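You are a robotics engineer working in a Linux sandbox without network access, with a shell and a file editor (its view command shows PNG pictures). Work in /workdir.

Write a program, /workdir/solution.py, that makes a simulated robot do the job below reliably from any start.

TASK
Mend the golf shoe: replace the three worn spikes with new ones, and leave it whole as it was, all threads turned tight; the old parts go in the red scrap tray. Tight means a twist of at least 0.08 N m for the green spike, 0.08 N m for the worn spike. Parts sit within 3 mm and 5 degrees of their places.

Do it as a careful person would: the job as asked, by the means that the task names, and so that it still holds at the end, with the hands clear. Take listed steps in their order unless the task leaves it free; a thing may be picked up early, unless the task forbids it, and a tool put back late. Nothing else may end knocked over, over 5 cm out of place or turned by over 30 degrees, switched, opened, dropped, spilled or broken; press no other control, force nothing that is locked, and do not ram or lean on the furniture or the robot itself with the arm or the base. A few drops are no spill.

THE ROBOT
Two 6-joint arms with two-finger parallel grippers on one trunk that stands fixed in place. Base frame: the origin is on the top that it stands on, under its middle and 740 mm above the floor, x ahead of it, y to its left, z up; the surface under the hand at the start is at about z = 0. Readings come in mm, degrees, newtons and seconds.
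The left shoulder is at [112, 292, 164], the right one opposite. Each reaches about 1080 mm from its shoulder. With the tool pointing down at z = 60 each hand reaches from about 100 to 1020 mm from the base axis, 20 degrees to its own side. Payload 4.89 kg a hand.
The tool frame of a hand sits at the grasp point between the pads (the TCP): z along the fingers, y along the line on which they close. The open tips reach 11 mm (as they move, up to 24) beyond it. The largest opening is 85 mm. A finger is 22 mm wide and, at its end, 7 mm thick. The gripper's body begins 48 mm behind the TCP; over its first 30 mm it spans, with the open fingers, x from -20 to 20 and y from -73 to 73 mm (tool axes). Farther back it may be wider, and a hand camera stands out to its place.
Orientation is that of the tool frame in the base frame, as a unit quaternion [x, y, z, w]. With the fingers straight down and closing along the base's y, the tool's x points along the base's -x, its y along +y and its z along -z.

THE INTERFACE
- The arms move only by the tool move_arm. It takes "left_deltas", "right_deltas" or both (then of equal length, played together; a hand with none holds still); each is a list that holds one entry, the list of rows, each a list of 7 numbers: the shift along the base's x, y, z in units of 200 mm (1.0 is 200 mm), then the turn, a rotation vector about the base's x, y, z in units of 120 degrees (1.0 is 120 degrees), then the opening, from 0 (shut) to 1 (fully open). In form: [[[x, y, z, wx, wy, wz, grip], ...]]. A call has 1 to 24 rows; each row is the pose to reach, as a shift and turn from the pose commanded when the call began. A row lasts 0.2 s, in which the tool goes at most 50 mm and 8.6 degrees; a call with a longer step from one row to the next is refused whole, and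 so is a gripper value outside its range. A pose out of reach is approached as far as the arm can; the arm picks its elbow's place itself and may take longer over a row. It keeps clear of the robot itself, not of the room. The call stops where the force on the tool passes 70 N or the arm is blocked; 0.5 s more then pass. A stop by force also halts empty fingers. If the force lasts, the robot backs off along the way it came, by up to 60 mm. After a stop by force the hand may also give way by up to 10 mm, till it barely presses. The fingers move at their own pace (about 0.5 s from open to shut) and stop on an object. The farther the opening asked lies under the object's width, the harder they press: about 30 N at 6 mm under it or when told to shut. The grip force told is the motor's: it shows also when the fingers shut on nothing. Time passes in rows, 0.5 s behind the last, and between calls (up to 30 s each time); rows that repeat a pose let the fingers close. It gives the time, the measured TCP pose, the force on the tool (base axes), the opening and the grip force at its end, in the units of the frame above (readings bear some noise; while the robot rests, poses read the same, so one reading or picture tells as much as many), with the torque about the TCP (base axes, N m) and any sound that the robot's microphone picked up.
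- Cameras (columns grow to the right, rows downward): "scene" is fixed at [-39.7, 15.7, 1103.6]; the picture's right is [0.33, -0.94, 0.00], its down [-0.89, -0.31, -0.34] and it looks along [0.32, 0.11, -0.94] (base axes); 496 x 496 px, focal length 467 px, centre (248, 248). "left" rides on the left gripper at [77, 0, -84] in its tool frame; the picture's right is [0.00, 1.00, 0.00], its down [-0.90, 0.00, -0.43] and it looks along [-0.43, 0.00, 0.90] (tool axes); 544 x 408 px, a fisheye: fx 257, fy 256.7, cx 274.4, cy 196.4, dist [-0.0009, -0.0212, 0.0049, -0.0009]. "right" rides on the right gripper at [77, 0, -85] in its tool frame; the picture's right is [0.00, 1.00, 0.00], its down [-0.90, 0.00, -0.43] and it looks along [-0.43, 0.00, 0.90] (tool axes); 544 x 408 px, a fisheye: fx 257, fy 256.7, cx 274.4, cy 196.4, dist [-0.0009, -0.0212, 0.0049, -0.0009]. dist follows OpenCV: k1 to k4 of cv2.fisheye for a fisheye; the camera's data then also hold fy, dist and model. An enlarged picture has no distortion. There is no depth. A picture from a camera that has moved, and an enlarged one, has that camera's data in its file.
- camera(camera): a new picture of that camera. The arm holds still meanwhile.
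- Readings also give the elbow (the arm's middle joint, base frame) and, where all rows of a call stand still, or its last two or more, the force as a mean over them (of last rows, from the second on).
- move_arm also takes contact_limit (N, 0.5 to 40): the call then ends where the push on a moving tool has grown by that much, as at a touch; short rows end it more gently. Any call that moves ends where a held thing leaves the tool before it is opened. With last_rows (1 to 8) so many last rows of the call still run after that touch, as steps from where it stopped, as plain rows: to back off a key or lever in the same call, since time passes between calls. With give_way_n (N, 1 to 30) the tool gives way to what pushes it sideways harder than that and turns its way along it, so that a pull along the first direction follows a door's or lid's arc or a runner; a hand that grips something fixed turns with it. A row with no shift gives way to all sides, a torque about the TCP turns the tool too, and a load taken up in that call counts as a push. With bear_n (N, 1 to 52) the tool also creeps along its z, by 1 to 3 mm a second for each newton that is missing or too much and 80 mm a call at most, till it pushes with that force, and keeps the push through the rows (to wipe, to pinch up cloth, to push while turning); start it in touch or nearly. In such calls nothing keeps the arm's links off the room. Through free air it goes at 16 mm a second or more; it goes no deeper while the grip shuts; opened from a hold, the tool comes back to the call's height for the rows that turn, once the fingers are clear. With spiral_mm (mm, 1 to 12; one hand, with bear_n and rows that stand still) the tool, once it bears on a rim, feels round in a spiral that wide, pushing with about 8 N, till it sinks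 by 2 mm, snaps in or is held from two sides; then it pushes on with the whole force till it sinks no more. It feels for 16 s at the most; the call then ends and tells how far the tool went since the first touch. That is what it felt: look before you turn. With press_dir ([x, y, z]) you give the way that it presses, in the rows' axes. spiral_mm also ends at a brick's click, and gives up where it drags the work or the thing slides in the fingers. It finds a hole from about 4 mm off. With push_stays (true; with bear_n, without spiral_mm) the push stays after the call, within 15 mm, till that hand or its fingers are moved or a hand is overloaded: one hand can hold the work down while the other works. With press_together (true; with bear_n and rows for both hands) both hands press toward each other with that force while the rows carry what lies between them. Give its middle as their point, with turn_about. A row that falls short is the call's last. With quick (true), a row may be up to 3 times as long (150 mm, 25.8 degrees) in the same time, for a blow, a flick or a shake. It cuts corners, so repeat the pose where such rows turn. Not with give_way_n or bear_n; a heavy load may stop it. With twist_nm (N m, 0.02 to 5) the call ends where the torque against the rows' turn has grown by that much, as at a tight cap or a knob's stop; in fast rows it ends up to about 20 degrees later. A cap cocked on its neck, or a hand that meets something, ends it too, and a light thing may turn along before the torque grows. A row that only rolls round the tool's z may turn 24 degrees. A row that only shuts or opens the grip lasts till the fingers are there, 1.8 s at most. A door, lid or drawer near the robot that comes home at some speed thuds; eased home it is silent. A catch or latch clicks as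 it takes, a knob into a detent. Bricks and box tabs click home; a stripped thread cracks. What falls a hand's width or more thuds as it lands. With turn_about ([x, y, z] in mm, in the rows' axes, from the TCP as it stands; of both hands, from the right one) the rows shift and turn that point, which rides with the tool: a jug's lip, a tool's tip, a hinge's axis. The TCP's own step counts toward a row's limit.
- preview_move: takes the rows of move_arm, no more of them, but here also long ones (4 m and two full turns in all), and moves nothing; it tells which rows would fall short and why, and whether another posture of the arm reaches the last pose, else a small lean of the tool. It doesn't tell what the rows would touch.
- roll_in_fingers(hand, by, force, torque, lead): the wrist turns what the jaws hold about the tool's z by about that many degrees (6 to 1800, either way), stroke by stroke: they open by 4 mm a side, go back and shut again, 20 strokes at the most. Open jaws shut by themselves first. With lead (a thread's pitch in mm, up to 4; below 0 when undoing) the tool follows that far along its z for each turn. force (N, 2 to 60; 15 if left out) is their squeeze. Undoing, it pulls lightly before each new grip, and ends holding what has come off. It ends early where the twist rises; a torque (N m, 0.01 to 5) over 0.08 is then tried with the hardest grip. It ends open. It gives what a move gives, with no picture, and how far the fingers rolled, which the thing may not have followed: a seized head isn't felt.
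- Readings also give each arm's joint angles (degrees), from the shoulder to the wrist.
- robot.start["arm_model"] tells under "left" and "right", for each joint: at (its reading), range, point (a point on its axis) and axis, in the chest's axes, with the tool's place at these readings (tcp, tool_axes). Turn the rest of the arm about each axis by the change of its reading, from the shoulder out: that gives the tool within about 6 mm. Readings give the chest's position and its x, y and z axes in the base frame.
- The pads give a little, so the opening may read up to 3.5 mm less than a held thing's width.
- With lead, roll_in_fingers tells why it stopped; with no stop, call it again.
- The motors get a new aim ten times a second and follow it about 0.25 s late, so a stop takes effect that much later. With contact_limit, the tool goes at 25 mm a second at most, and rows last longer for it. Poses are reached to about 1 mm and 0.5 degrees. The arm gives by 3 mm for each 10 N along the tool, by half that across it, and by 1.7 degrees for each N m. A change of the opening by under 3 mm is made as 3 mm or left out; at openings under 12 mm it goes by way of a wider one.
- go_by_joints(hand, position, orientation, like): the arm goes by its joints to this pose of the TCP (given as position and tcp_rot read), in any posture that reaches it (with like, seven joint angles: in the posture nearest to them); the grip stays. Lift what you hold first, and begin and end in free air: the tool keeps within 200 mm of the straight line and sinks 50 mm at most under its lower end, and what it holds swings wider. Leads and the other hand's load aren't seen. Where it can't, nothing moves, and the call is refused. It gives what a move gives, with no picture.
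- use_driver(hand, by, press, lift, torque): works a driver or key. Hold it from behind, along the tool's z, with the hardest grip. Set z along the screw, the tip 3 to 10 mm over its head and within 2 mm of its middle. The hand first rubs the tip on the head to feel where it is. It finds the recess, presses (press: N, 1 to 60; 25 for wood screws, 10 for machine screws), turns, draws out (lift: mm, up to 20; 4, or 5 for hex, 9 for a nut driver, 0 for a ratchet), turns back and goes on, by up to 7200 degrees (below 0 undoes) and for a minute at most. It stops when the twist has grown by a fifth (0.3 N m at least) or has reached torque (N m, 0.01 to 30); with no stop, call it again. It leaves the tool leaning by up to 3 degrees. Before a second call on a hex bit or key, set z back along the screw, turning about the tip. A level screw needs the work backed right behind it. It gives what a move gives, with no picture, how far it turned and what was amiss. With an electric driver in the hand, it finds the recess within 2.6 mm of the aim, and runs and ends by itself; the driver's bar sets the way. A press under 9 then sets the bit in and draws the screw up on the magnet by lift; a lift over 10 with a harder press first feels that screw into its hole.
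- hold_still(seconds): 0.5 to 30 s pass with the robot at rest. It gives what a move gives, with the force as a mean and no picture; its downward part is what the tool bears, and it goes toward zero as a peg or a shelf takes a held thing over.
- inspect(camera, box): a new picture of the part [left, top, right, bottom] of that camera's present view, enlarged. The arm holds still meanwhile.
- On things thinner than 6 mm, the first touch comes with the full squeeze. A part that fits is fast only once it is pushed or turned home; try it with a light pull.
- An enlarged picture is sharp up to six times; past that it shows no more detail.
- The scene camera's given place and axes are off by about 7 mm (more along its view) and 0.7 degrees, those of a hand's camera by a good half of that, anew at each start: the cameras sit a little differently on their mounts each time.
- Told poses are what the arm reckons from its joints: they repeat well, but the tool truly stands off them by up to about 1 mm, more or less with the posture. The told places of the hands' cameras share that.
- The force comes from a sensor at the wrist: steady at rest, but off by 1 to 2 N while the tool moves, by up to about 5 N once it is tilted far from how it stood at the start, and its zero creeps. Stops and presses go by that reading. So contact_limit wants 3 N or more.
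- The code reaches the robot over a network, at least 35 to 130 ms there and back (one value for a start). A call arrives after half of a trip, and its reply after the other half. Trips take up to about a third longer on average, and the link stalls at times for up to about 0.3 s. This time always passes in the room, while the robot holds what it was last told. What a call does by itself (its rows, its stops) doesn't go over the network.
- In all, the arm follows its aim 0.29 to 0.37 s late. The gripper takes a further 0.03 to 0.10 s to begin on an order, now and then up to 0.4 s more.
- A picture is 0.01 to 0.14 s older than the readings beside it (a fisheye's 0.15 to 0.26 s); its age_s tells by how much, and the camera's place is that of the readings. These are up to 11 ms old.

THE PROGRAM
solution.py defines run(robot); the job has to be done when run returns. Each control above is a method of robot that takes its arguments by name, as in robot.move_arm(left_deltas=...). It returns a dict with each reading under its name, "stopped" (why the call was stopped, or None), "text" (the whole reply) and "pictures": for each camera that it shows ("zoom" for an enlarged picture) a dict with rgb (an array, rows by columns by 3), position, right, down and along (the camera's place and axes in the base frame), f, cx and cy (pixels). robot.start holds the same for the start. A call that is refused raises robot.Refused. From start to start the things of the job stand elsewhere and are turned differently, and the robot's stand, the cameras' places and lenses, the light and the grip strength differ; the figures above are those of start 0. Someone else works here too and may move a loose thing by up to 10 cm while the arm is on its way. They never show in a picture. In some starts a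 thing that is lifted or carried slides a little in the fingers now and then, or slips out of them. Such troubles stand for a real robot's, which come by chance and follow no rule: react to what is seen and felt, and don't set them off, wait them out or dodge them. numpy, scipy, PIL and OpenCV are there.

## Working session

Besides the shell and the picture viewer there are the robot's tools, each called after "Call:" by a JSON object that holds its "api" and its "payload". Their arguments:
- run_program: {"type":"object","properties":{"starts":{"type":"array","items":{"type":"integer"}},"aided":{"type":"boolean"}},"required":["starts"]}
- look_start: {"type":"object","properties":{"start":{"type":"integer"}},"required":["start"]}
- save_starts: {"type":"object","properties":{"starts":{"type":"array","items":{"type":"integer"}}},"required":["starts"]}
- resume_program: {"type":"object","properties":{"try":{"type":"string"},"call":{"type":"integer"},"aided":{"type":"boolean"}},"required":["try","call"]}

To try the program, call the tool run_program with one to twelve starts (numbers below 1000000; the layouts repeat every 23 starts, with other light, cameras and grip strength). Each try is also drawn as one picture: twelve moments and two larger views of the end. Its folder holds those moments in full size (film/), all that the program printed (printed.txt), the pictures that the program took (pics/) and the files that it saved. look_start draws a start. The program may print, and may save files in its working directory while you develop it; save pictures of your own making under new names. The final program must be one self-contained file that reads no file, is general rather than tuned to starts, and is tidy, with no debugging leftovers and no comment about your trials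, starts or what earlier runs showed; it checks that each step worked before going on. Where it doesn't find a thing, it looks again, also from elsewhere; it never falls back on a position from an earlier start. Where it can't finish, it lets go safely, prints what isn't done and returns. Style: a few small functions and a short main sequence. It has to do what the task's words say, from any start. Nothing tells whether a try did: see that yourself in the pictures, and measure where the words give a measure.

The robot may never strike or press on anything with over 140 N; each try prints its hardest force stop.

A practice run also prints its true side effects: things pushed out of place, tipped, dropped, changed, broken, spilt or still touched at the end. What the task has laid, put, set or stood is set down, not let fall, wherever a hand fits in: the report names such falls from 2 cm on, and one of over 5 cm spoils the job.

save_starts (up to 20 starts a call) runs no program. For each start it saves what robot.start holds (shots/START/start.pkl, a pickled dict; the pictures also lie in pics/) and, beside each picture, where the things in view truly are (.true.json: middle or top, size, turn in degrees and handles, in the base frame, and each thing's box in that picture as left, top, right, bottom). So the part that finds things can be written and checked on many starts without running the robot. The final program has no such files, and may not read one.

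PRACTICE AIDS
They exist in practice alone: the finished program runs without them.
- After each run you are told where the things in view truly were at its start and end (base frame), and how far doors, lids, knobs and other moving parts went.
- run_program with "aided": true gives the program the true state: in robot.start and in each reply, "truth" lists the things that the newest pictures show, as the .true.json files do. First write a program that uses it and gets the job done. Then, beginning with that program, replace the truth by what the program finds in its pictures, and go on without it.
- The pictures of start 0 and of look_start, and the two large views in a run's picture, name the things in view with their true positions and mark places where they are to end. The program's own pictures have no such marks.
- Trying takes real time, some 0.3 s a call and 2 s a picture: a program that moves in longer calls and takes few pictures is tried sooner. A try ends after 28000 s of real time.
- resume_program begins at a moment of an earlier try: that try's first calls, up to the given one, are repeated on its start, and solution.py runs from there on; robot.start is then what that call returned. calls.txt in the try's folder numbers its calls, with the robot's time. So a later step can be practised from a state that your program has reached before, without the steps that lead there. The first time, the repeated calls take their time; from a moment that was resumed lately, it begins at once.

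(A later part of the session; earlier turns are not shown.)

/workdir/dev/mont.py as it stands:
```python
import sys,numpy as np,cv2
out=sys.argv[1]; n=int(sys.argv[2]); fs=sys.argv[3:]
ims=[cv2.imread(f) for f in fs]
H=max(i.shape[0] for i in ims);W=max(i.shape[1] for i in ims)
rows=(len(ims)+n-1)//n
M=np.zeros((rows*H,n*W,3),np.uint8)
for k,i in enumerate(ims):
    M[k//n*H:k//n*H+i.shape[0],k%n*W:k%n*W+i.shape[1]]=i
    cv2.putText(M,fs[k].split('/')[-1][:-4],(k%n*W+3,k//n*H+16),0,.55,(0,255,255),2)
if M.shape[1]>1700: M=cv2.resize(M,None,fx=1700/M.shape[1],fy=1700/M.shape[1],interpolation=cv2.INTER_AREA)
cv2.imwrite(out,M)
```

Call:
{"api": "run_program", "payload": {"starts": [7,6,15,11,0,5,17,21], "aided": true}}

```text
start 7: the program ran to its end; ended at 55 s after 48 calls; force stops 0; side effects: none; picture: runs/011_start7/film.png
truly, at the start (base frame, mm): green spike middle [255.0, -6.0, 141.0], turned -90.0 degrees; green spike middle [231.0, 363.0, 8.0], turned 157.0 degrees; green spike middle [416.0, 331.0, 8.0], turned -24.0 degrees; green spike middle [207.0, 116.0, 141.0], turned -90.0 degrees; green spike middle [259.0, 166.0, 141.0], turned -90.0 degrees; green spike middle [300.0, 290.0, 11.0], turned 136.0 degrees; green spike middle [228.0, 216.0, 141.0], turned -90.0 degrees; worn spike middle [215.0, -6.0, 141.0], turned -90.0 degrees; worn spike middle [258.0, 116.0, 141.0], turned -90.0 degrees; worn spike middle [202.0, 166.0, 141.0], turned -90.0 degrees; red scrap tray top [310.0, -170.0, 4.0], turned -90.0 degrees; leaflet middle [569.0, 429.0, 133.0], turned -92.0 degrees; spike holder middle [355.0, 364.0, 9.0], turned -109.0 degrees
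truly, at the end (base frame, mm): green spike middle [255.0, -6.0, 141.0], turned -90.0 degrees; green spike middle [231.0, 363.0, 8.0], turned 157.0 degrees; green spike middle [416.0, 331.0, 8.0], turned -24.0 degrees; green spike middle [207.0, 116.0, 141.0], turned -90.0 degrees; green spike middle [259.0, 166.0, 141.0], turned -90.0 degrees; green spike middle [300.0, 290.0, 11.0], turned 136.0 degrees; green spike middle [228.0, 216.0, 141.0], turned -90.0 degrees; worn spike middle [215.0, -6.0, 141.0], turned -90.0 degrees; worn spike middle [258.0, 116.0, 141.0], turned -90.0 degrees; worn spike middle [202.0, 166.0, 141.0], turned -90.0 degrees; red scrap tray top [310.0, -170.0, 4.0], turned -90.0 degrees; spike holder middle [355.0, 364.0, 9.0], turned -109.0 degrees; leaflet middle [569.0, 429.0, 133.0], turned -92.0 degrees
True [232.1 221.4   0. ] True None True [230.2 216.7   0. ] True True True True True True

start 6: the program ran to its end; ended at 58 s after 48 calls; force stops 0; side effects: none; picture: runs/011_start6/film.png
truly, at the start (base frame, mm): green spike middle [205.0, -56.0, 141.0], turned -90.0 degrees; green spike middle [307.0, 231.0, 12.0], turned 87.0 degrees; green spike middle [122.0, 301.0, 8.0], turned 0.0 degrees; green spike middle [157.0, 66.0, 141.0], turned -90.0 degrees; green spike middle [209.0, 116.0, 141.0], turned -90.0 degrees; green spike middle [292.0, 370.0, 12.0], turned -12.0 degrees; green spike middle [178.0, 166.0, 141.0], turned -90.0 degrees; worn spike middle [165.0, -56.0, 141.0], turned -90.0 degrees; worn spike middle [208.0, 66.0, 141.0], turned -90.0 degrees; worn spike middle [152.0, 116.0, 141.0], turned -90.0 degrees; red scrap tray top [260.0, -220.0, 4.0], turned -90.0 degrees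; leaflet middle [492.0, 426.0, 133.0], turned -89.0 degrees
truly, at the end (base frame, mm): green spike middle [205.0, -56.0, 141.0], turned -90.0 degrees; green spike middle [307.0, 231.0, 12.0], turned 87.0 degrees; green spike middle [122.0, 301.0, 8.0], turned 0.0 degrees; green spike middle [157.0, 66.0, 141.0], turned -90.0 degrees; green spike middle [209.0, 116.0, 141.0], turned -90.0 degrees; green spike middle [292.0, 370.0, 12.0], turned -12.0 degrees; green spike middle [178.0, 166.0, 141.0], turned -90.0 degrees; worn spike middle [165.0, -56.0, 141.0], turned -90.0 degrees; worn spike middle [208.0, 66.0, 141.0], turned -90.0 degrees; worn spike middle [152.0, 116.0, 141.0], turned -90.0 degrees; red scrap tray top [260.0, -220.0, 4.0], turned -90.0 degrees; spike holder middle [271.0, 278.0, 9.0], turned -110.0 degrees; leaflet middle [492.0, 426.0, 133.0], turned -89.0 degrees
True [173.3 156.8   0. ] True None True [175.7 163.    0. ] True True True True True True

start 15: the program ran to its end; ended at 58 s after 48 calls; force stops 0; side effects: none; picture: runs/011_start15/film.png
truly, at the start (base frame, mm): green spike middle [255.0, -6.0, 141.0], turned -90.0 degrees; green spike middle [170.0, 477.0, 11.0], turned 174.0 degrees; green spike middle [207.0, 116.0, 141.0], turned -90.0 degrees; green spike middle [259.0, 166.0, 141.0], turned -90.0 degrees; green spike middle [297.0, 228.0, 8.0], turned 177.0 degrees; green spike middle [228.0, 216.0, 141.0], turned -90.0 degrees; worn spike middle [215.0, -6.0, 141.0], turned -90.0 degrees; worn spike middle [258.0, 116.0, 141.0], turned -90.0 degrees; worn spike middle [202.0, 166.0, 141.0], turned -90.0 degrees; red scrap tray top [310.0, -170.0, 4.0], turned -90.0 degrees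; leaflet middle [463.0, 404.0, 133.0], turned -86.0 degrees
truly, at the end (base frame, mm): green spike middle [255.0, -6.0, 141.0], turned -90.0 degrees; green spike middle [170.0, 477.0, 11.0], turned 174.0 degrees; green spike middle [157.0, 161.0, 8.0], turned 88.0 degrees; green spike middle [207.0, 116.0, 141.0], turned -90.0 degrees; green spike middle [259.0, 166.0, 141.0], turned -90.0 degrees; green spike middle [297.0, 228.0, 8.0], turned 177.0 degrees; green spike middle [228.0, 216.0, 141.0], turned -90.0 degrees; worn spike middle [215.0, -6.0, 141.0], turned -90.0 degrees; worn spike middle [258.0, 116.0, 141.0], turned -90.0 degrees; worn spike middle [202.0, 166.0, 141.0], turned -90.0 degrees; red scrap tray top [310.0, -170.0, 4.0], turned -90.0 degrees; spike holder middle [180.0, 383.0, 9.0], turned -105.0 degrees; leaflet middle [463.0, 404.0, 133.0], turned -86.0 degrees; red scrap tray middle [310.0, -170.0, 13.0], turned -90.0 degrees
True [228.3 216.6   0. ] True None True [229.1 219.2   0. ] True True True True True True

start 11: the program ran to its end; ended at 57 s after 48 calls; force stops 0; side effects: none; picture: runs/011_start11/film.png
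truly, at the start (base frame, mm): green spike middle [255.0, -6.0, 141.0], turned -90.0 degrees; green spike middle [242.0, 364.0, 8.0], turned -41.0 degrees; green spike middle [387.0, 199.0, 8.0], turned -109.0 degrees; green spike middle [207.0, 116.0, 141.0], turned -90.0 degrees; green spike middle [259.0, 166.0, 141.0], turned -90.0 degrees; green spike middle [228.0, 216.0, 141.0], turned -90.0 degrees; worn spike middle [215.0, -6.0, 141.0], turned -90.0 degrees; worn spike middle [258.0, 116.0, 141.0], turned -90.0 degrees; worn spike middle [202.0, 166.0, 141.0], turned -90.0 degrees; red scrap tray top [310.0, -170.0, 4.0], turned -90.0 degrees; leaflet middle [559.0, 396.0, 133.0], turned -85.0 degrees; spike holder middle [300.0, 370.0, 9.0], turned -90.0 degrees; red scrap tray middle [310.0, -170.0, 13.0], turned -90.0 degrees
truly, at the end (base frame, mm): green spike middle [255.0, -6.0, 141.0], turned -90.0 degrees; green spike middle [242.0, 364.0, 8.0], turned -41.0 degrees; green spike middle [387.0, 199.0, 8.0], turned -109.0 degrees; green spike middle [207.0, 116.0, 141.0], turned -90.0 degrees; green spike middle [259.0, 166.0, 141.0], turned -90.0 degrees; green spike middle [144.0, 99.0, 8.0], turned 172.0 degrees; green spike middle [228.0, 216.0, 141.0], turned -90.0 degrees; worn spike middle [215.0, -6.0, 141.0], turned -90.0 degrees; worn spike middle [258.0, 116.0, 141.0], turned -90.0 degrees; worn spike middle [202.0, 166.0, 141.0], turned -90.0 degrees; red scrap tray top [310.0, -170.0, 4.0], turned -90.0 degrees; spike holder middle [300.0, 370.0, 9.0], turned -90.0 degrees; leaflet middle [559.0, 396.0, 133.0], turned -85.0 degrees; red scrap tray middle [310.0, -170.0, 13.0], turned -90.0 degrees
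True [226.3 212.3   0. ] True None True [226.2 212.9   0. ] True True True True True True

start 0: the program ran to its end; ended at 56 s after 48 calls; force stops 0; side effects: none; picture: runs/011_start0/film.png
truly, at the start (base frame, mm): green spike middle [205.0, -56.0, 141.0], turned -90.0 degrees; green spike middle [97.0, 259.0, 8.0], turned -170.0 degrees; green spike middle [238.0, 439.0, 8.0], turned 131.0 degrees; green spike middle [157.0, 66.0, 141.0], turned -90.0 degrees; green spike middle [209.0, 116.0, 141.0], turned -90.0 degrees; green spike middle [224.0, 218.0, 11.0], turned 176.0 degrees; green spike middle [178.0, 166.0, 141.0], turned -90.0 degrees; worn spike middle [165.0, -56.0, 141.0], turned -90.0 degrees; worn spike middle [208.0, 66.0, 141.0], turned -90.0 degrees; worn spike middle [152.0, 116.0, 141.0], turned -90.0 degrees; red scrap tray top [260.0, -220.0, 4.0], turned -90.0 degrees; leaflet middle [456.0, 443.0, 133.0], turned -79.0 degrees
truly, at the end (base frame, mm): green spike middle [205.0, -56.0, 141.0], turned -90.0 degrees; green spike middle [97.0, 259.0, 8.0], turned -170.0 degrees; green spike middle [238.0, 439.0, 8.0], turned 131.0 degrees; green spike middle [157.0, 66.0, 141.0], turned -90.0 degrees; green spike middle [209.0, 116.0, 141.0], turned -90.0 degrees; green spike middle [224.0, 218.0, 11.0], turned 176.0 degrees; green spike middle [178.0, 166.0, 141.0], turned -90.0 degrees; worn spike middle [165.0, -56.0, 141.0], turned -90.0 degrees; worn spike middle [208.0, 66.0, 141.0], turned -90.0 degrees; worn spike middle [152.0, 116.0, 141.0], turned -90.0 degrees; red scrap tray top [260.0, -220.0, 4.0], turned -90.0 degrees; spike holder middle [205.0, 277.0, 9.0], turned -116.0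 degrees; leaflet middle [456.0, 443.0, 133.0], turned -79.0 degrees
True [182.1 167.3   0. ] True None True [179.6 165.3   0. ] True True True True True True

start 5: the program ran to its end; ended at 57 s after 48 calls; force stops 0; side effects: none; picture: runs/011_start5/film.png
truly, at the start (base frame, mm): green spike middle [155.0, -106.0, 141.0], turned -90.0 degrees; green spike middle [94.0, 179.0, 8.0], turned -159.0 degrees; green spike middle [232.0, 393.0, 8.0], turned -86.0 degrees; green spike middle [107.0, 16.0, 141.0], turned -90.0 degrees; green spike middle [159.0, 66.0, 141.0], turned -90.0 degrees; green spike middle [278.0, 174.0, 8.0], turned 34.0 degrees; green spike middle [128.0, 116.0, 141.0], turned -90.0 degrees; worn spike middle [115.0, -106.0, 141.0], turned -90.0 degrees; worn spike middle [158.0, 16.0, 141.0], turned -90.0 degrees; worn spike middle [102.0, 66.0, 141.0], turned -90.0 degrees; red scrap tray top [244.0, -8.0, 4.0], turned 91.0 degrees; leaflet middle [437.0, 393.0, 133.0], turned -84.0 degrees
truly, at the end (base frame, mm): green spike middle [94.0, 179.0, 8.0], turned -159.0 degrees; green spike middle [232.0, 393.0, 8.0], turned -86.0 degrees; green spike middle [159.0, 66.0, 141.0], turned -90.0 degrees; green spike middle [278.0, 174.0, 8.0], turned 34.0 degrees; green spike middle [128.0, 116.0, 141.0], turned -90.0 degrees; worn spike middle [102.0, 66.0, 141.0], turned -90.0 degrees; red scrap tray top [244.0, -8.0, 4.0], turned 91.0 degrees; spike holder middle [207.0, 297.0, 9.0], turned -76.0 degrees; leaflet middle [437.0, 393.0, 133.0], turned -84.0 degrees; red scrap tray middle [244.0, -8.0, 13.0], turned 91.0 degrees
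True None True None True [126.3 113.9   0. ] True True True True True True

start 17: the program ran to its end; ended at 59 s after 48 calls; force stops 0; side effects: none; picture: runs/011_start17/film.png
truly, at the start (base frame, mm): green spike middle [255.0, 44.0, 141.0], turned -90.0 degrees; green spike middle [393.0, 433.0, 8.0], turned -115.0 degrees; green spike middle [355.0, 198.0, 8.0], turned 90.0 degrees; green spike middle [207.0, 166.0, 141.0], turned -90.0 degrees; green spike middle [259.0, 216.0, 141.0], turned -90.0 degrees; green spike middle [323.0, 296.0, 8.0], turned 109.0 degrees; green spike middle [228.0, 266.0, 141.0], turned -90.0 degrees; worn spike middle [215.0, 44.0, 141.0], turned -90.0 degrees; worn spike middle [258.0, 166.0, 141.0], turned -90.0 degrees; worn spike middle [202.0, 216.0, 141.0], turned -90.0 degrees; red scrap tray top [310.0, -120.0, 4.0], turned -90.0 degrees; spike holder middle [254.0, 312.0, 9.0], turned -90.0 degrees; leaflet middle [600.0, 372.0, 133.0], turned -90.0 degrees
truly, at the end (base frame, mm): green spike middle [255.0, 44.0, 141.0], turned -90.0 degrees; green spike middle [393.0, 433.0, 8.0], turned -115.0 degrees; green spike middle [355.0, 198.0, 8.0], turned 90.0 degrees; green spike middle [207.0, 166.0, 141.0], turned -90.0 degrees; green spike middle [259.0, 216.0, 141.0], turned -90.0 degrees; green spike middle [323.0, 296.0, 8.0], turned 109.0 degrees; green spike middle [228.0, 266.0, 141.0], turned -90.0 degrees; worn spike middle [215.0, 44.0, 141.0], turned -90.0 degrees; worn spike middle [258.0, 166.0, 141.0], turned -90.0 degrees; worn spike middle [202.0, 216.0, 141.0], turned -90.0 degrees; red scrap tray top [310.0, -120.0, 4.0], turned -90.0 degrees; spike holder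 middle [254.0, 312.0, 9.0], turned -90.0 degrees; leaflet middle [600.0, 372.0, 133.0], turned -90.0 degrees; red scrap tray middle [310.0, -120.0, 13.0], turned -90.0 degrees
True [230.8 264.    0. ] True None True [227.6 264.2   0. ] True True True True True True

start 21: the program ran to its end; ended at 57 s after 48 calls; force stops 0; side effects: none; picture: runs/011_start21/film.png
truly, at the start (base frame, mm): green spike middle [255.0, -6.0, 141.0], turned -90.0 degrees; green spike middle [371.0, 309.0, 8.0], turned 11.0 degrees; green spike middle [290.0, 511.0, 8.0], turned -34.0 degrees; green spike middle [207.0, 116.0, 141.0], turned -90.0 degrees; green spike middle [259.0, 166.0, 141.0], turned -90.0 degrees; green spike middle [328.0, 241.0, 8.0], turned -167.0 degrees; green spike middle [228.0, 216.0, 141.0], turned -90.0 degrees; worn spike middle [215.0, -6.0, 141.0], turned -90.0 degrees; worn spike middle [258.0, 116.0, 141.0], turned -90.0 degrees; worn spike middle [202.0, 166.0, 141.0], turned -90.0 degrees; red scrap tray top [310.0, -170.0, 4.0], turned -90.0 degrees; leaflet middle [567.0, 398.0, 133.0], turned -101.0 degrees; red scrap tray middle [310.0, -170.0, 13.0], turned -90.0 degrees
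truly, at the end (base frame, mm): green spike middle [255.0, -6.0, 141.0], turned -90.0 degrees; green spike middle [371.0, 309.0, 8.0], turned 11.0 degrees; green spike middle [290.0, 511.0, 8.0], turned -34.0 degrees; green spike middle [207.0, 116.0, 141.0], turned -90.0 degrees; green spike middle [259.0, 166.0, 141.0], turned -90.0 degrees; green spike middle [328.0, 241.0, 8.0], turned -167.0 degrees; green spike middle [228.0, 216.0, 141.0], turned -90.0 degrees; worn spike middle [215.0, -6.0, 141.0], turned -90.0 degrees; worn spike middle [258.0, 116.0, 141.0], turned -90.0 degrees; worn spike middle [202.0, 166.0, 141.0], turned -90.0 degrees; red scrap tray top [310.0, -170.0, 4.0], turned -90.0 degrees; spike holder middle [300.0, 370.0, 9.0], turned -90.0 degrees; leaflet middle [567.0, 398.0, 133.0], turned -101.0 degrees
True [230.3 217.4   0. ] True None True [230.6 217.3   0. ] True True True True True True
```

```bash
cd /workdir; python3 dev/mont.py dev/a.png 5 $(ls runs/011_start7/pics/*.png | tail -n +4 | grep -v xx | sed -n '1,4p;7p;10p;12p;14p;16p') $(ls runs/011_start6/pics/*.png | tail -n +4 | sed -n '1p;4p;10p;12p;14p;16p') $(ls runs/011_start21/pics/*.png | tail -n +4 | sed -n '1,4p;9p')
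```

```text
(no output)
```

View /workdir/dev/a.png

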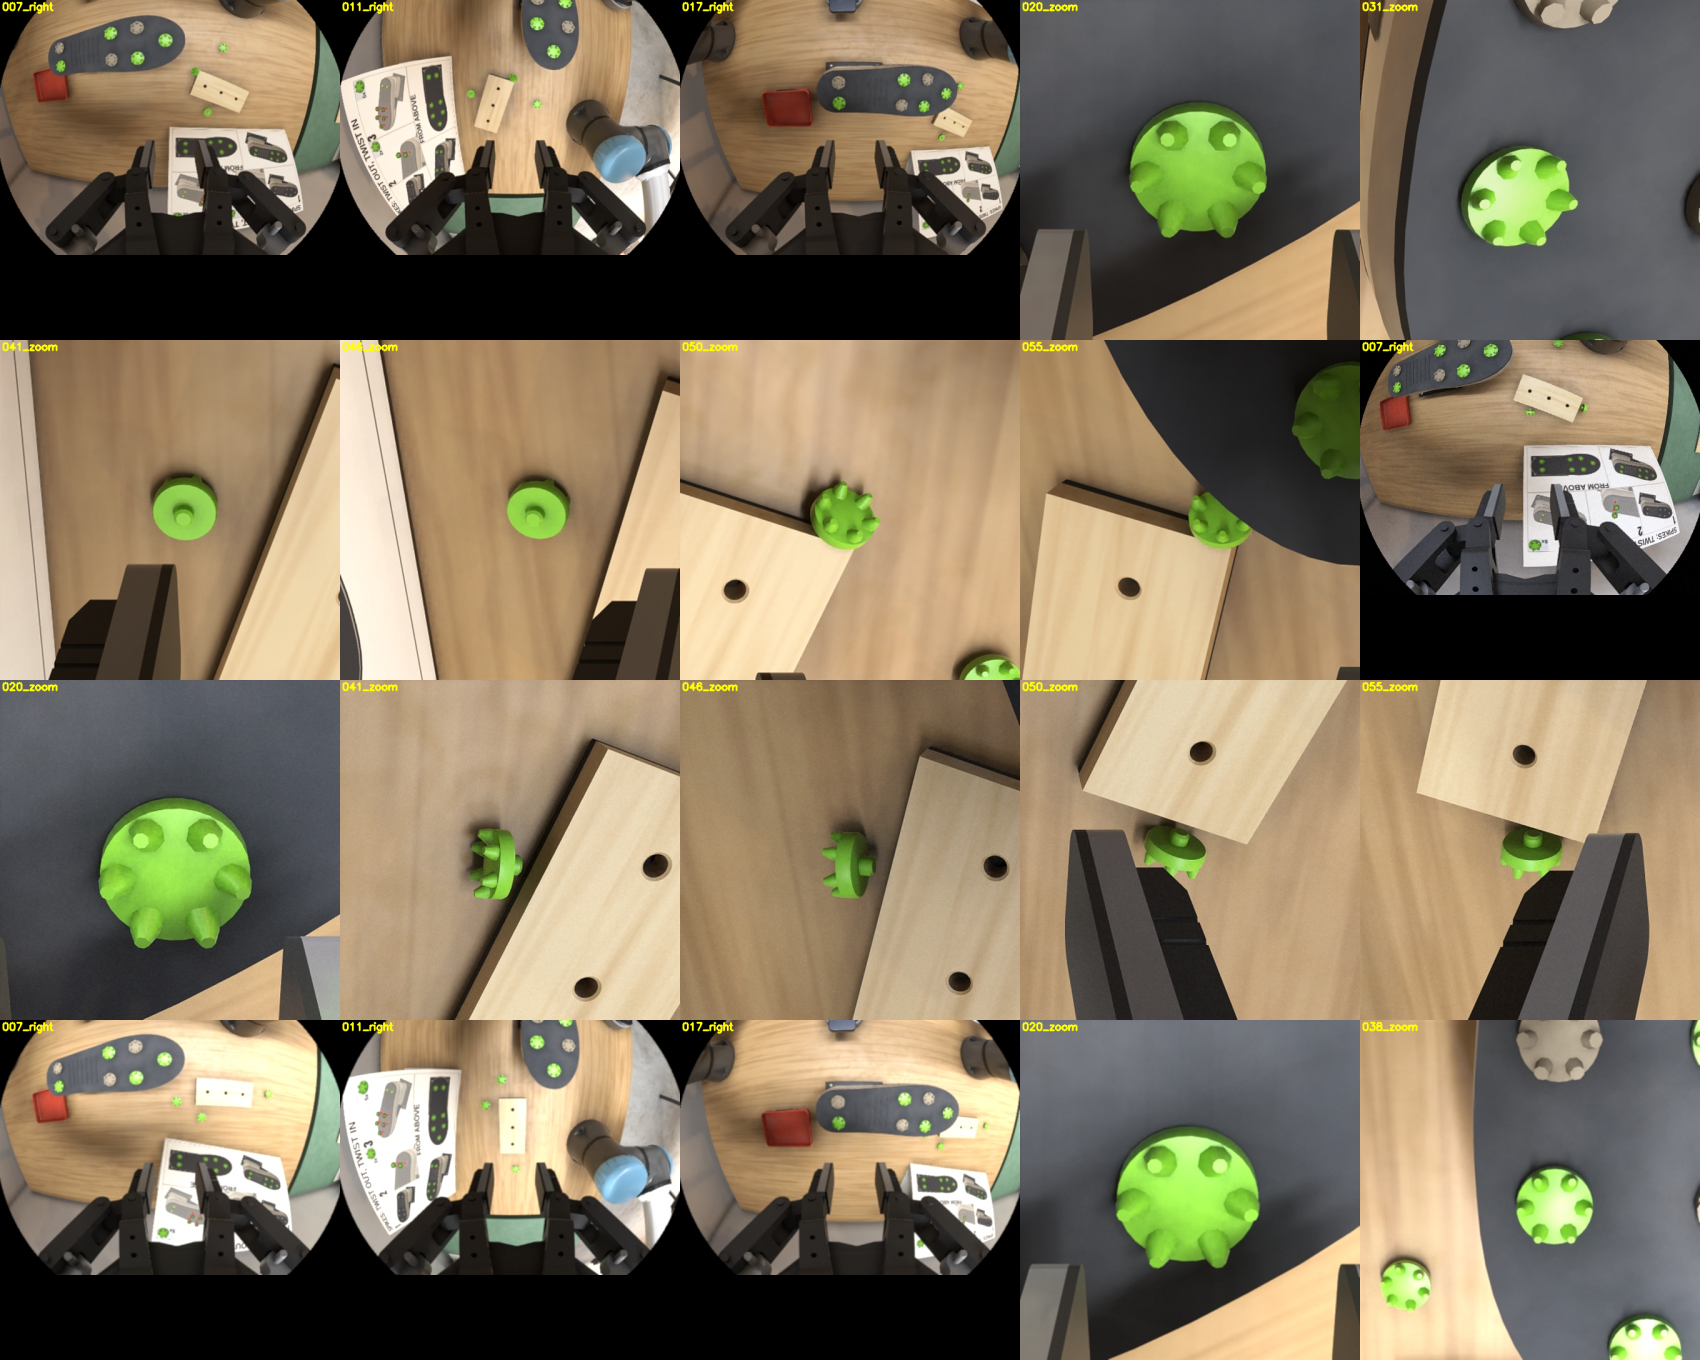

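```bash
cd /workdir && ls -la . src dev runs | head -120 && cat src/1_geometry.py
```

```text
.:
total 56
drwxr-xr-x  8 agent agent  4096 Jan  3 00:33 .
drwxr-xr-x 22 root  root   4096 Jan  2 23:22 ..
drwxr-xr-x  2 agent agent  4096 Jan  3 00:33 dev
drwxr-xr-x  2 agent agent  4096 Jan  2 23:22 pics
drwxr-xr-x 18 agent agent  4096 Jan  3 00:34 runs
drwxr-xr-x 28 agent agent  4096 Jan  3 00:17 shots
-rw-r--r--  1 agent agent 22859 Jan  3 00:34 solution.py
drwxr-xr-x  2 agent agent  4096 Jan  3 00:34 src
drwxr-xr-x  3 agent agent  4096 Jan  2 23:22 start0

dev:
total 11876
drwxr-xr-x 2 agent agent    4096 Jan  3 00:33 .
drwxr-xr-x 8 agent agent    4096 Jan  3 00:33 ..
-rw-r--r-- 1 agent agent 2752172 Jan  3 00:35 a.png
-rw-r--r-- 1 agent agent    2999 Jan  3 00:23 base.py
-rw-r--r-- 1 agent agent    1138 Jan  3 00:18 e1.py
-rw-r--r-- 1 agent agent    1982 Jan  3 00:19 e2.py
-rw-r--r-- 1 agent agent    2649 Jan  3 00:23 e3.py
-rw-r--r-- 1 agent agent     771 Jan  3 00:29 e4.py
-rw-r--r-- 1 agent agent    1480 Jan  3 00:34 e5.py
-rw-r--r-- 1 agent agent    1335 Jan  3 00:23 kin.py
-rw-r--r-- 1 agent agent  104597 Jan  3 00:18 lay.png
-rw-r--r-- 1 agent agent    1456 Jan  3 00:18 lay.py
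-rw-r--r-- 1 agent agent     779 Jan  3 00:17 m.py
-rw-r--r-- 1 agent agent 2208311 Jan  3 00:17 m0.png
-rw-r--r-- 1 agent agent 2286601 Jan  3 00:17 m1.png
-rw-r--r-- 1 agent agent 2337868 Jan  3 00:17 m2.png
-rw-r--r-- 1 agent agent 2405135 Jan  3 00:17 m3.png
-rw-r--r-- 1 agent agent     529 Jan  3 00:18 mont.py
-rw-r--r-- 1 agent agent    1068 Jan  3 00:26 u.py

runs:
total 72
drwxr-xr-x 18 agent agent 4096 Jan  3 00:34 .
drwxr-xr-x  8 agent agent 4096 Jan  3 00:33 ..
drwxr-xr-x  4 agent agent 4096 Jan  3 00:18 003_start0
drwxr-xr-x  4 agent agent 4096 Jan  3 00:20 004_start21
drwxr-xr-x  4 agent agent 4096 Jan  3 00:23 005_start21
drwxr-xr-x  4 agent agent 4096 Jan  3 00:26 006_start21
drwxr-xr-x  3 agent agent 4096 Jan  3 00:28 007_start21
drwxr-xr-x  3 agent agent 4096 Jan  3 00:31 008_start21
drwxr-xr-x  4 agent agent 4096 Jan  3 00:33 009_start7
drwxr-xr-x  4 agent agent 4096 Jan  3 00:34 010_start7
drwxr-xr-x  4 agent agent 4096 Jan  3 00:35 011_start0
drwxr-xr-x  4 agent agent 4096 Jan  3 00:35 011_start11
drwxr-xr-x  4 agent agent 4096 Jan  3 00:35 011_start15
drwxr-xr-x  4 agent agent 4096 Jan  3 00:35 011_start17
drwxr-xr-x  4 agent agent 4096 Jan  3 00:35 011_start21
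drwxr-xr-x  4 agent agent 4096 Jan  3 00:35 011_start5
drwxr-xr-x  4 agent agent 4096 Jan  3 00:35 011_start6
drwxr-xr-x  4 agent agent 4096 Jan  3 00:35 011_start7

src:
total 36
drwxr-xr-x 2 agent agent  4096 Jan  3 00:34 .
drwxr-xr-x 8 agent agent  4096 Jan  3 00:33 ..
-rw-r--r-- 1 agent agent 11129 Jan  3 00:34 1_geometry.py
-rw-r--r-- 1 agent agent  4489 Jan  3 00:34 2_pictures.py
-rw-r--r-- 1 agent agent  5761 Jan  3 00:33 4_robot.py
"""Mend the golf shoe: worn spikes out and into the scrap tray, new ones in and tight.

Lengths are in mm and angles in degrees, in the base frame unless said otherwise.
One arm works at a time while the other is parked. Every round begins with a look at
the shoe and does the next thing that is missing, so a mishap only costs a round.
"""
from collections import namedtuple
from itertools import permutations, product

import cv2
import numpy as np
from scipy.optimize import least_squares
from scipy.sparse.csgraph import dijkstra
from scipy.spatial.transform import Rotation

X, Y, Z = np.eye(3)

# A spike's frame is in the middle of its disc, with z from the stud to the prongs.
STUD_END = 7.0
PITCH = 4.0
TORQUE = 0.16
# The shoe's frame is on the table under the toe's socket, with y toward the toe.
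SOLE = 138.0
SEATED = SOLE + 2.0
SOCKETS = np.array([(0, 0), (31, -50), (-26, -50), (30, -100), (-21, -100), (27, -222), (-13, -222)], float)

OPEN, SHUT = 35.0, 0.0
TIP = 23.3
STANDOFF = 35.0
MIRROR = {"right": 1.0, "left": -1.0}
PARKED = {"right": (-5, -30, 110, 80, 90, 0), "left": (90, -35, 88, 53, 90, 0)}
RAISED = {"right": (30, -5, 85, 80, 90, 0), "left": (0, -30, 88, 58, 90, 0)}
JOINT_RANGE = np.array([(-165, 165), (-90, 105), (14, 160), (-60, 265), (22, 158), (-172, 172)])

Pose = namedtuple("Pose", "at axes")
Solid = namedtuple("Solid", "at axes half radius")


class Setback(Exception):
    """A step did not work out; the scene has to be looked at again."""


# ---------------------------------------------------------------- geometry

def norm(vectors):
    return np.linalg.norm(vectors, axis=-1)


def unit(vectors):
    return vectors / norm(vectors)[..., None]


def turn_by(vector):
    return Rotation.from_rotvec(vector, degrees=True).as_matrix()


def turn(axis, angles):
    return turn_by(np.multiply.outer(angles, axis))


def turn_between(start, end):
    return Rotation.from_matrix(end @ np.swapaxes(start, -1, -2)).as_rotvec(degrees=True)


def angle(a, b):
    return np.degrees(np.arccos(np.clip(np.sum(unit(a) * unit(b), -1), -1, 1)))


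def downward(yaw):
    return turn(Z, yaw) @ np.diag([-1.0, 1.0, -1.0])


def grid(*values):
    """All combinations of the values, one array for each argument."""
    return np.array(list(product(*values)), float).T


def place(pose, points):
    """Points of a frame (or of many frames) in the frame above."""
    return pose.at[..., None, :] + np.asarray(points, float) @ np.swapaxes(pose.axes, -1, -2)


def backed(pose, distance):
    return Pose(pose.at - distance * pose.axes[..., 2], pose.axes)


def tool_for(spike, held):
    """The tool pose that brings a spike, held at `held` in the tool frame, to `spike`."""
    axes = spike.axes @ np.swapaxes(held.axes, -1, -2)
    return Pose(spike.at - (axes @ held.at[..., None])[..., 0], axes)


def block(at, half, radius=0.0, axes=np.eye(3)):
    """A box whose outline in x and y is widened by the radius."""
    return Solid(np.array(at, float), axes, np.array(half, float), radius)


def rod(start, end, radius):
    start, end = np.array(start, float), np.array(end, float)
    axes = Rotation.align_vectors(end - start, Z)[0].as_matrix()
    return block((start + end) / 2, (0, 0, norm(end - start) / 2 + radius), radius, axes)


def distance_to(solids, points):
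    nearest = np.full(np.shape(points)[:-1], np.inf)
    for solid in solids:
        x, y, z = np.moveaxis(np.abs((points - solid.at) @ solid.axes) - solid.half, -1, 0)
        nearest = np.minimum(nearest, corner_distance(corner_distance(x, y) - solid.radius, z))
    return nearest


def corner_distance(a, b):
    return np.sqrt(np.maximum(a, 0) ** 2 + np.maximum(b, 0) ** 2) + np.minimum(np.maximum(a, b), 0)


def cone(start, start_radius, end, end_radius):
    ring = turn(Z, np.arange(0, 360, 15)) @ X
    return np.vstack([start + start_radius * ring, end + end_radius * ring])


SPIKE = np.array([cone(-2 * Z, 12, 2 * Z, 12), cone(-STUD_END * Z, 4, 0 * Z, 4)]
                 + [cone((8.8, 0, 2), 2.9, (10.3, 0, 8), 1.1) @ turn(Z, a) for a in range(0, 360, 60)])
TABLE = [block((0, 0, -50), (2000, 2000, 50))]
WALLS = [block((735, 0, 0), (100, 2000, 2000)), block((0, -610, 0), (2000, 100, 2000))]
MAST = [block((0, 0, 50), (0, 0, 50), 55), block((-18, 0, 105), (103, 38, 25)), rod((-10, 0, 105), (-112, 0, 900), 32)]
SHAPES = {
    "unseen": [block((550, 400, 0), (220, 500, 280)), block((200, 0, 0), (120, 200, 140))],
    "shoe": [block((0, -17, 108), (0, 0, 30), 50), block((3, -65, 100), (0, 15, 38), 54),
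             block((7, -155, 69), (0, 63, 69), 45), block((0, -178, 4), (53, 80, 4))],
    "tray": [block((0, y, 12), (76, 5, 14)) for y in (-51, 51)] + [block((x, 0, 12), (5, 56, 14)) for x in (-71, 71)],
    "holder": [block((0, 0, 9), (80, 35, 9), 1)],
    "leaflet": [block((-22, 0, 132), (8, 218, 158), axes=turn(Y, 30)), block((20, 0, 70), (85, 218, 70))],
}


# ---------------------------------------------------------------- the arm's shape

FINGERS = np.array([(x, s * y, z) for s in (-1, 1) for x, y, z in
                    [*product((-11, 11), (12, 25), (TIP, 18, 12, 6, 0, -7, -14)), *product((-4, 4), (12, 25), (TIP,)),
                     *product((-7, 7), (31,), (16, 8, 0, -8))]])
HAND_BALLS = np.array([(x, s * y, z, r) for s in (-1, 1) for x, y, z, r in
                       [(0, 28, -22, 17), (0, 40, -28, 17), (0, 46, -48, 20), (0, 54, -72, 20), (0, 22, -45, 22),
                        (0, 20, -75, 25), (-48, 9, -93, 12), (-48, 9, -114, 12)]]
                      + [(0, 0, -125, 43), (0, 0, -160, 41), (0, 0, -200, 43), (80, 0, -100, 26), (50, 0, -115, 12)], float)
LINK_RADII = (63, 65, 55, 62, 45, 50, 50)
LINK_BALLS = [(link, (i + 1) / count) for link, count in enumerate((0, 1, 8, 2, 8, 2, 2)) for i in range(count)]


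def arm_plane(side, heading):
    """The arm's base, and the level directions along and across its plane."""
    y = MIRROR[side] * Y
    cos, sin = np.cos(heading), np.sin(heading)
    return 60 * X - 420 * y, cos * X + sin * y, cos * y - sin * X


def forward(side, joints):
    """The ends of the links and the tool's pose at these joint angles."""
    heading, lift, elbow, wrist, lean, roll = np.moveaxis(np.radians(joints), -1, 0)[..., None]
    base, out, across = arm_plane(side, heading)
    upper, fore, up, ahead = (np.sin(a) * out + np.cos(a) * Z for a in
                              (lift, lift + elbow, lift + elbow - wrist, lift + elbow - wrist + np.pi / 2))
    links = [0 * out, 0 * out + 164 * Z, 138 * across, 425 * upper, -131 * across, 392 * fore, 127 * across, 100 * ahead]
    ends = base + np.cumsum(np.stack(links, -2), -2)
    z = np.cos(lean) * across - np.sin(lean) * up
    x = np.sin(roll) * (np.sin(lean) * across + np.cos(lean) * up) - np.cos(roll) * ahead
    return ends, Pose(ends[..., -1, :] + 242 * z, np.stack([x, np.cross(z, x), z], -1))


def inverse(side, pose):
    """Joint angles for tool poses, elbow up; NaN where there are none."""
    x, z = pose.axes[..., 0], pose.axes[..., 2]
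    centre = pose.at - 242 * z - 164 * Z - arm_plane(side, 0.0)[0]
    reach = norm(centre[..., :2])
    with np.errstate(invalid="ignore"):
        heading = np.arctan2(MIRROR[side] * centre[..., 1], centre[..., 0]) - np.arcsin(134 / reach)
        _, out, across = arm_plane(side, heading[..., None])
        lean = np.arccos(np.sum(z * across, -1))
        pitch = np.arctan2(-np.sum(z * out, -1), -z[..., 2])
        ahead = np.cos(pitch)[..., None] * out - np.sin(pitch)[..., None] * Z
        centre = centre - 100 * ahead
        far, high = np.sum(centre * out, -1), centre[..., 2]
        elbow = np.arccos((far ** 2 + high ** 2 - 425 ** 2 - 392 ** 2) / (2 * 425 * 392))
        lift = np.arctan2(far, high) - np.arctan2(392 * np.sin(elbow), 425 + 392 * np.cos(elbow))
        roll = np.arctan2(np.sum(x * across, -1), -np.sum(x * ahead, -1) * np.sin(lean))
    joints = np.degrees(np.stack([heading, lift, elbow, lift + elbow - pitch, lean, roll], -1))
    fits = (reach > 180) & np.all((joints > JOINT_RANGE[:, 0]) & (joints < JOINT_RANGE[:, 1]), -1)
    return np.where(fits[..., None], joints, np.nan)


def arm_solids(side, joints):
    ends, tool = forward(side, joints)
    hand = block(backed(tool, 70).at, (0, 0, 105), 115, tool.axes)
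    foot = block(ends[0], (0, 0, 50), 82)
    return [rod(a, b, r + 10) for a, b, r in zip(ends, [*ends[1:], hand.at], (*LINK_RADII, 45))] + [hand, foot]


def clearance(side, joints, solids):
    """Free space around the fingers and around the rest of the arm, for many postures."""
    ends, tool = forward(side, joints)
    links = np.stack([ends[:, i] + part * (ends[:, i + 1] - ends[:, i]) for i, part in LINK_BALLS], 1)
    balls = np.concatenate([links, place(tool, HAND_BALLS[:, :3])], 1)
    radii = np.array([LINK_RADII[i] for i, _ in LINK_BALLS] + list(HAND_BALLS[:, 3]))
    body = (distance_to(solids, balls) - radii).min(1)
    wrist, hand = len(LINK_BALLS) - 3, len(LINK_BALLS)
    for link, first in ((0, wrist), (1, wrist), (2, wrist), (4, hand)):
        offsets, line = balls[:, first:] - ends[:, link, None], (ends[:, link + 1] - ends[:, link])[:, None]
        part = np.clip(np.sum(offsets * line, -1) / np.sum(line * line, -1), 0, 1)
        body = np.minimum(body, (norm(offsets - part[..., None] * line) - radii[first:]).min(1) - LINK_RADII[link] - 5)
    return distance_to(solids, place(tool, FINGERS)).min(1), body


def between(start, end):
    """Postures from one to another, in steps that each fit into a row."""
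    change = np.abs(np.subtract(end, start))
    pitch = abs(np.dot(np.subtract(end, start), (0, 1, 1, -1, 0, 0)))
    rows = max((change[[0, 4, 5]].sum() + pitch) / 8, np.dot(change, (16, 16, 10, 5, 4, 0)) / 70)
    return np.linspace(start, end, int(rows) + 3)[1:]


def find_route(side, start, goal, solids):
    """Postures to pass on a free way to the goal, or None."""
    least = min(3.0, np.min(clearance(side, np.array([start, goal]), solids)) - 0.5)

    def cost(a, b):
        postures = between(a, b)
        room = np.minimum(*clearance(side, postures, solids))
        if room.min() < least or not np.allclose(inverse(side, forward(side, postures)[1]), postures, atol=1):
            return np.inf
        return 3 + len(postures) + np.sum(np.maximum(20 - room, 0) ** 2) / 5

    if cost(start, goal) < len(between(start, goal)) + 6:
        return [start, goal]
    stops = [start, goal, np.array(RAISED[side], float)]
    for end, (back, height) in product((start, goal), ((0, 230), (0, 330), (70, 0), (150, 0), (150, 260))):
        at, axes = backed(forward(side, end)[1], back)
        stops.append(inverse(side, Pose(np.maximum(at, (-np.inf, -np.inf, height)), axes)))
    stops = [stop for stop in stops if np.isfinite(stop).all()]
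    costs = [[cost(a, b) if i < j else np.inf for j, b in enumerate(stops)] for i, a in enumerate(stops)]
    following = dijkstra(np.array(costs), directed=False, indices=1, return_predecessors=True)[1]
    order = [0]
    while following[order[-1]] >= 0:
        order.append(following[order[-1]])
    return [stops[i] for i in order] if order[-1] == 1 else None
```

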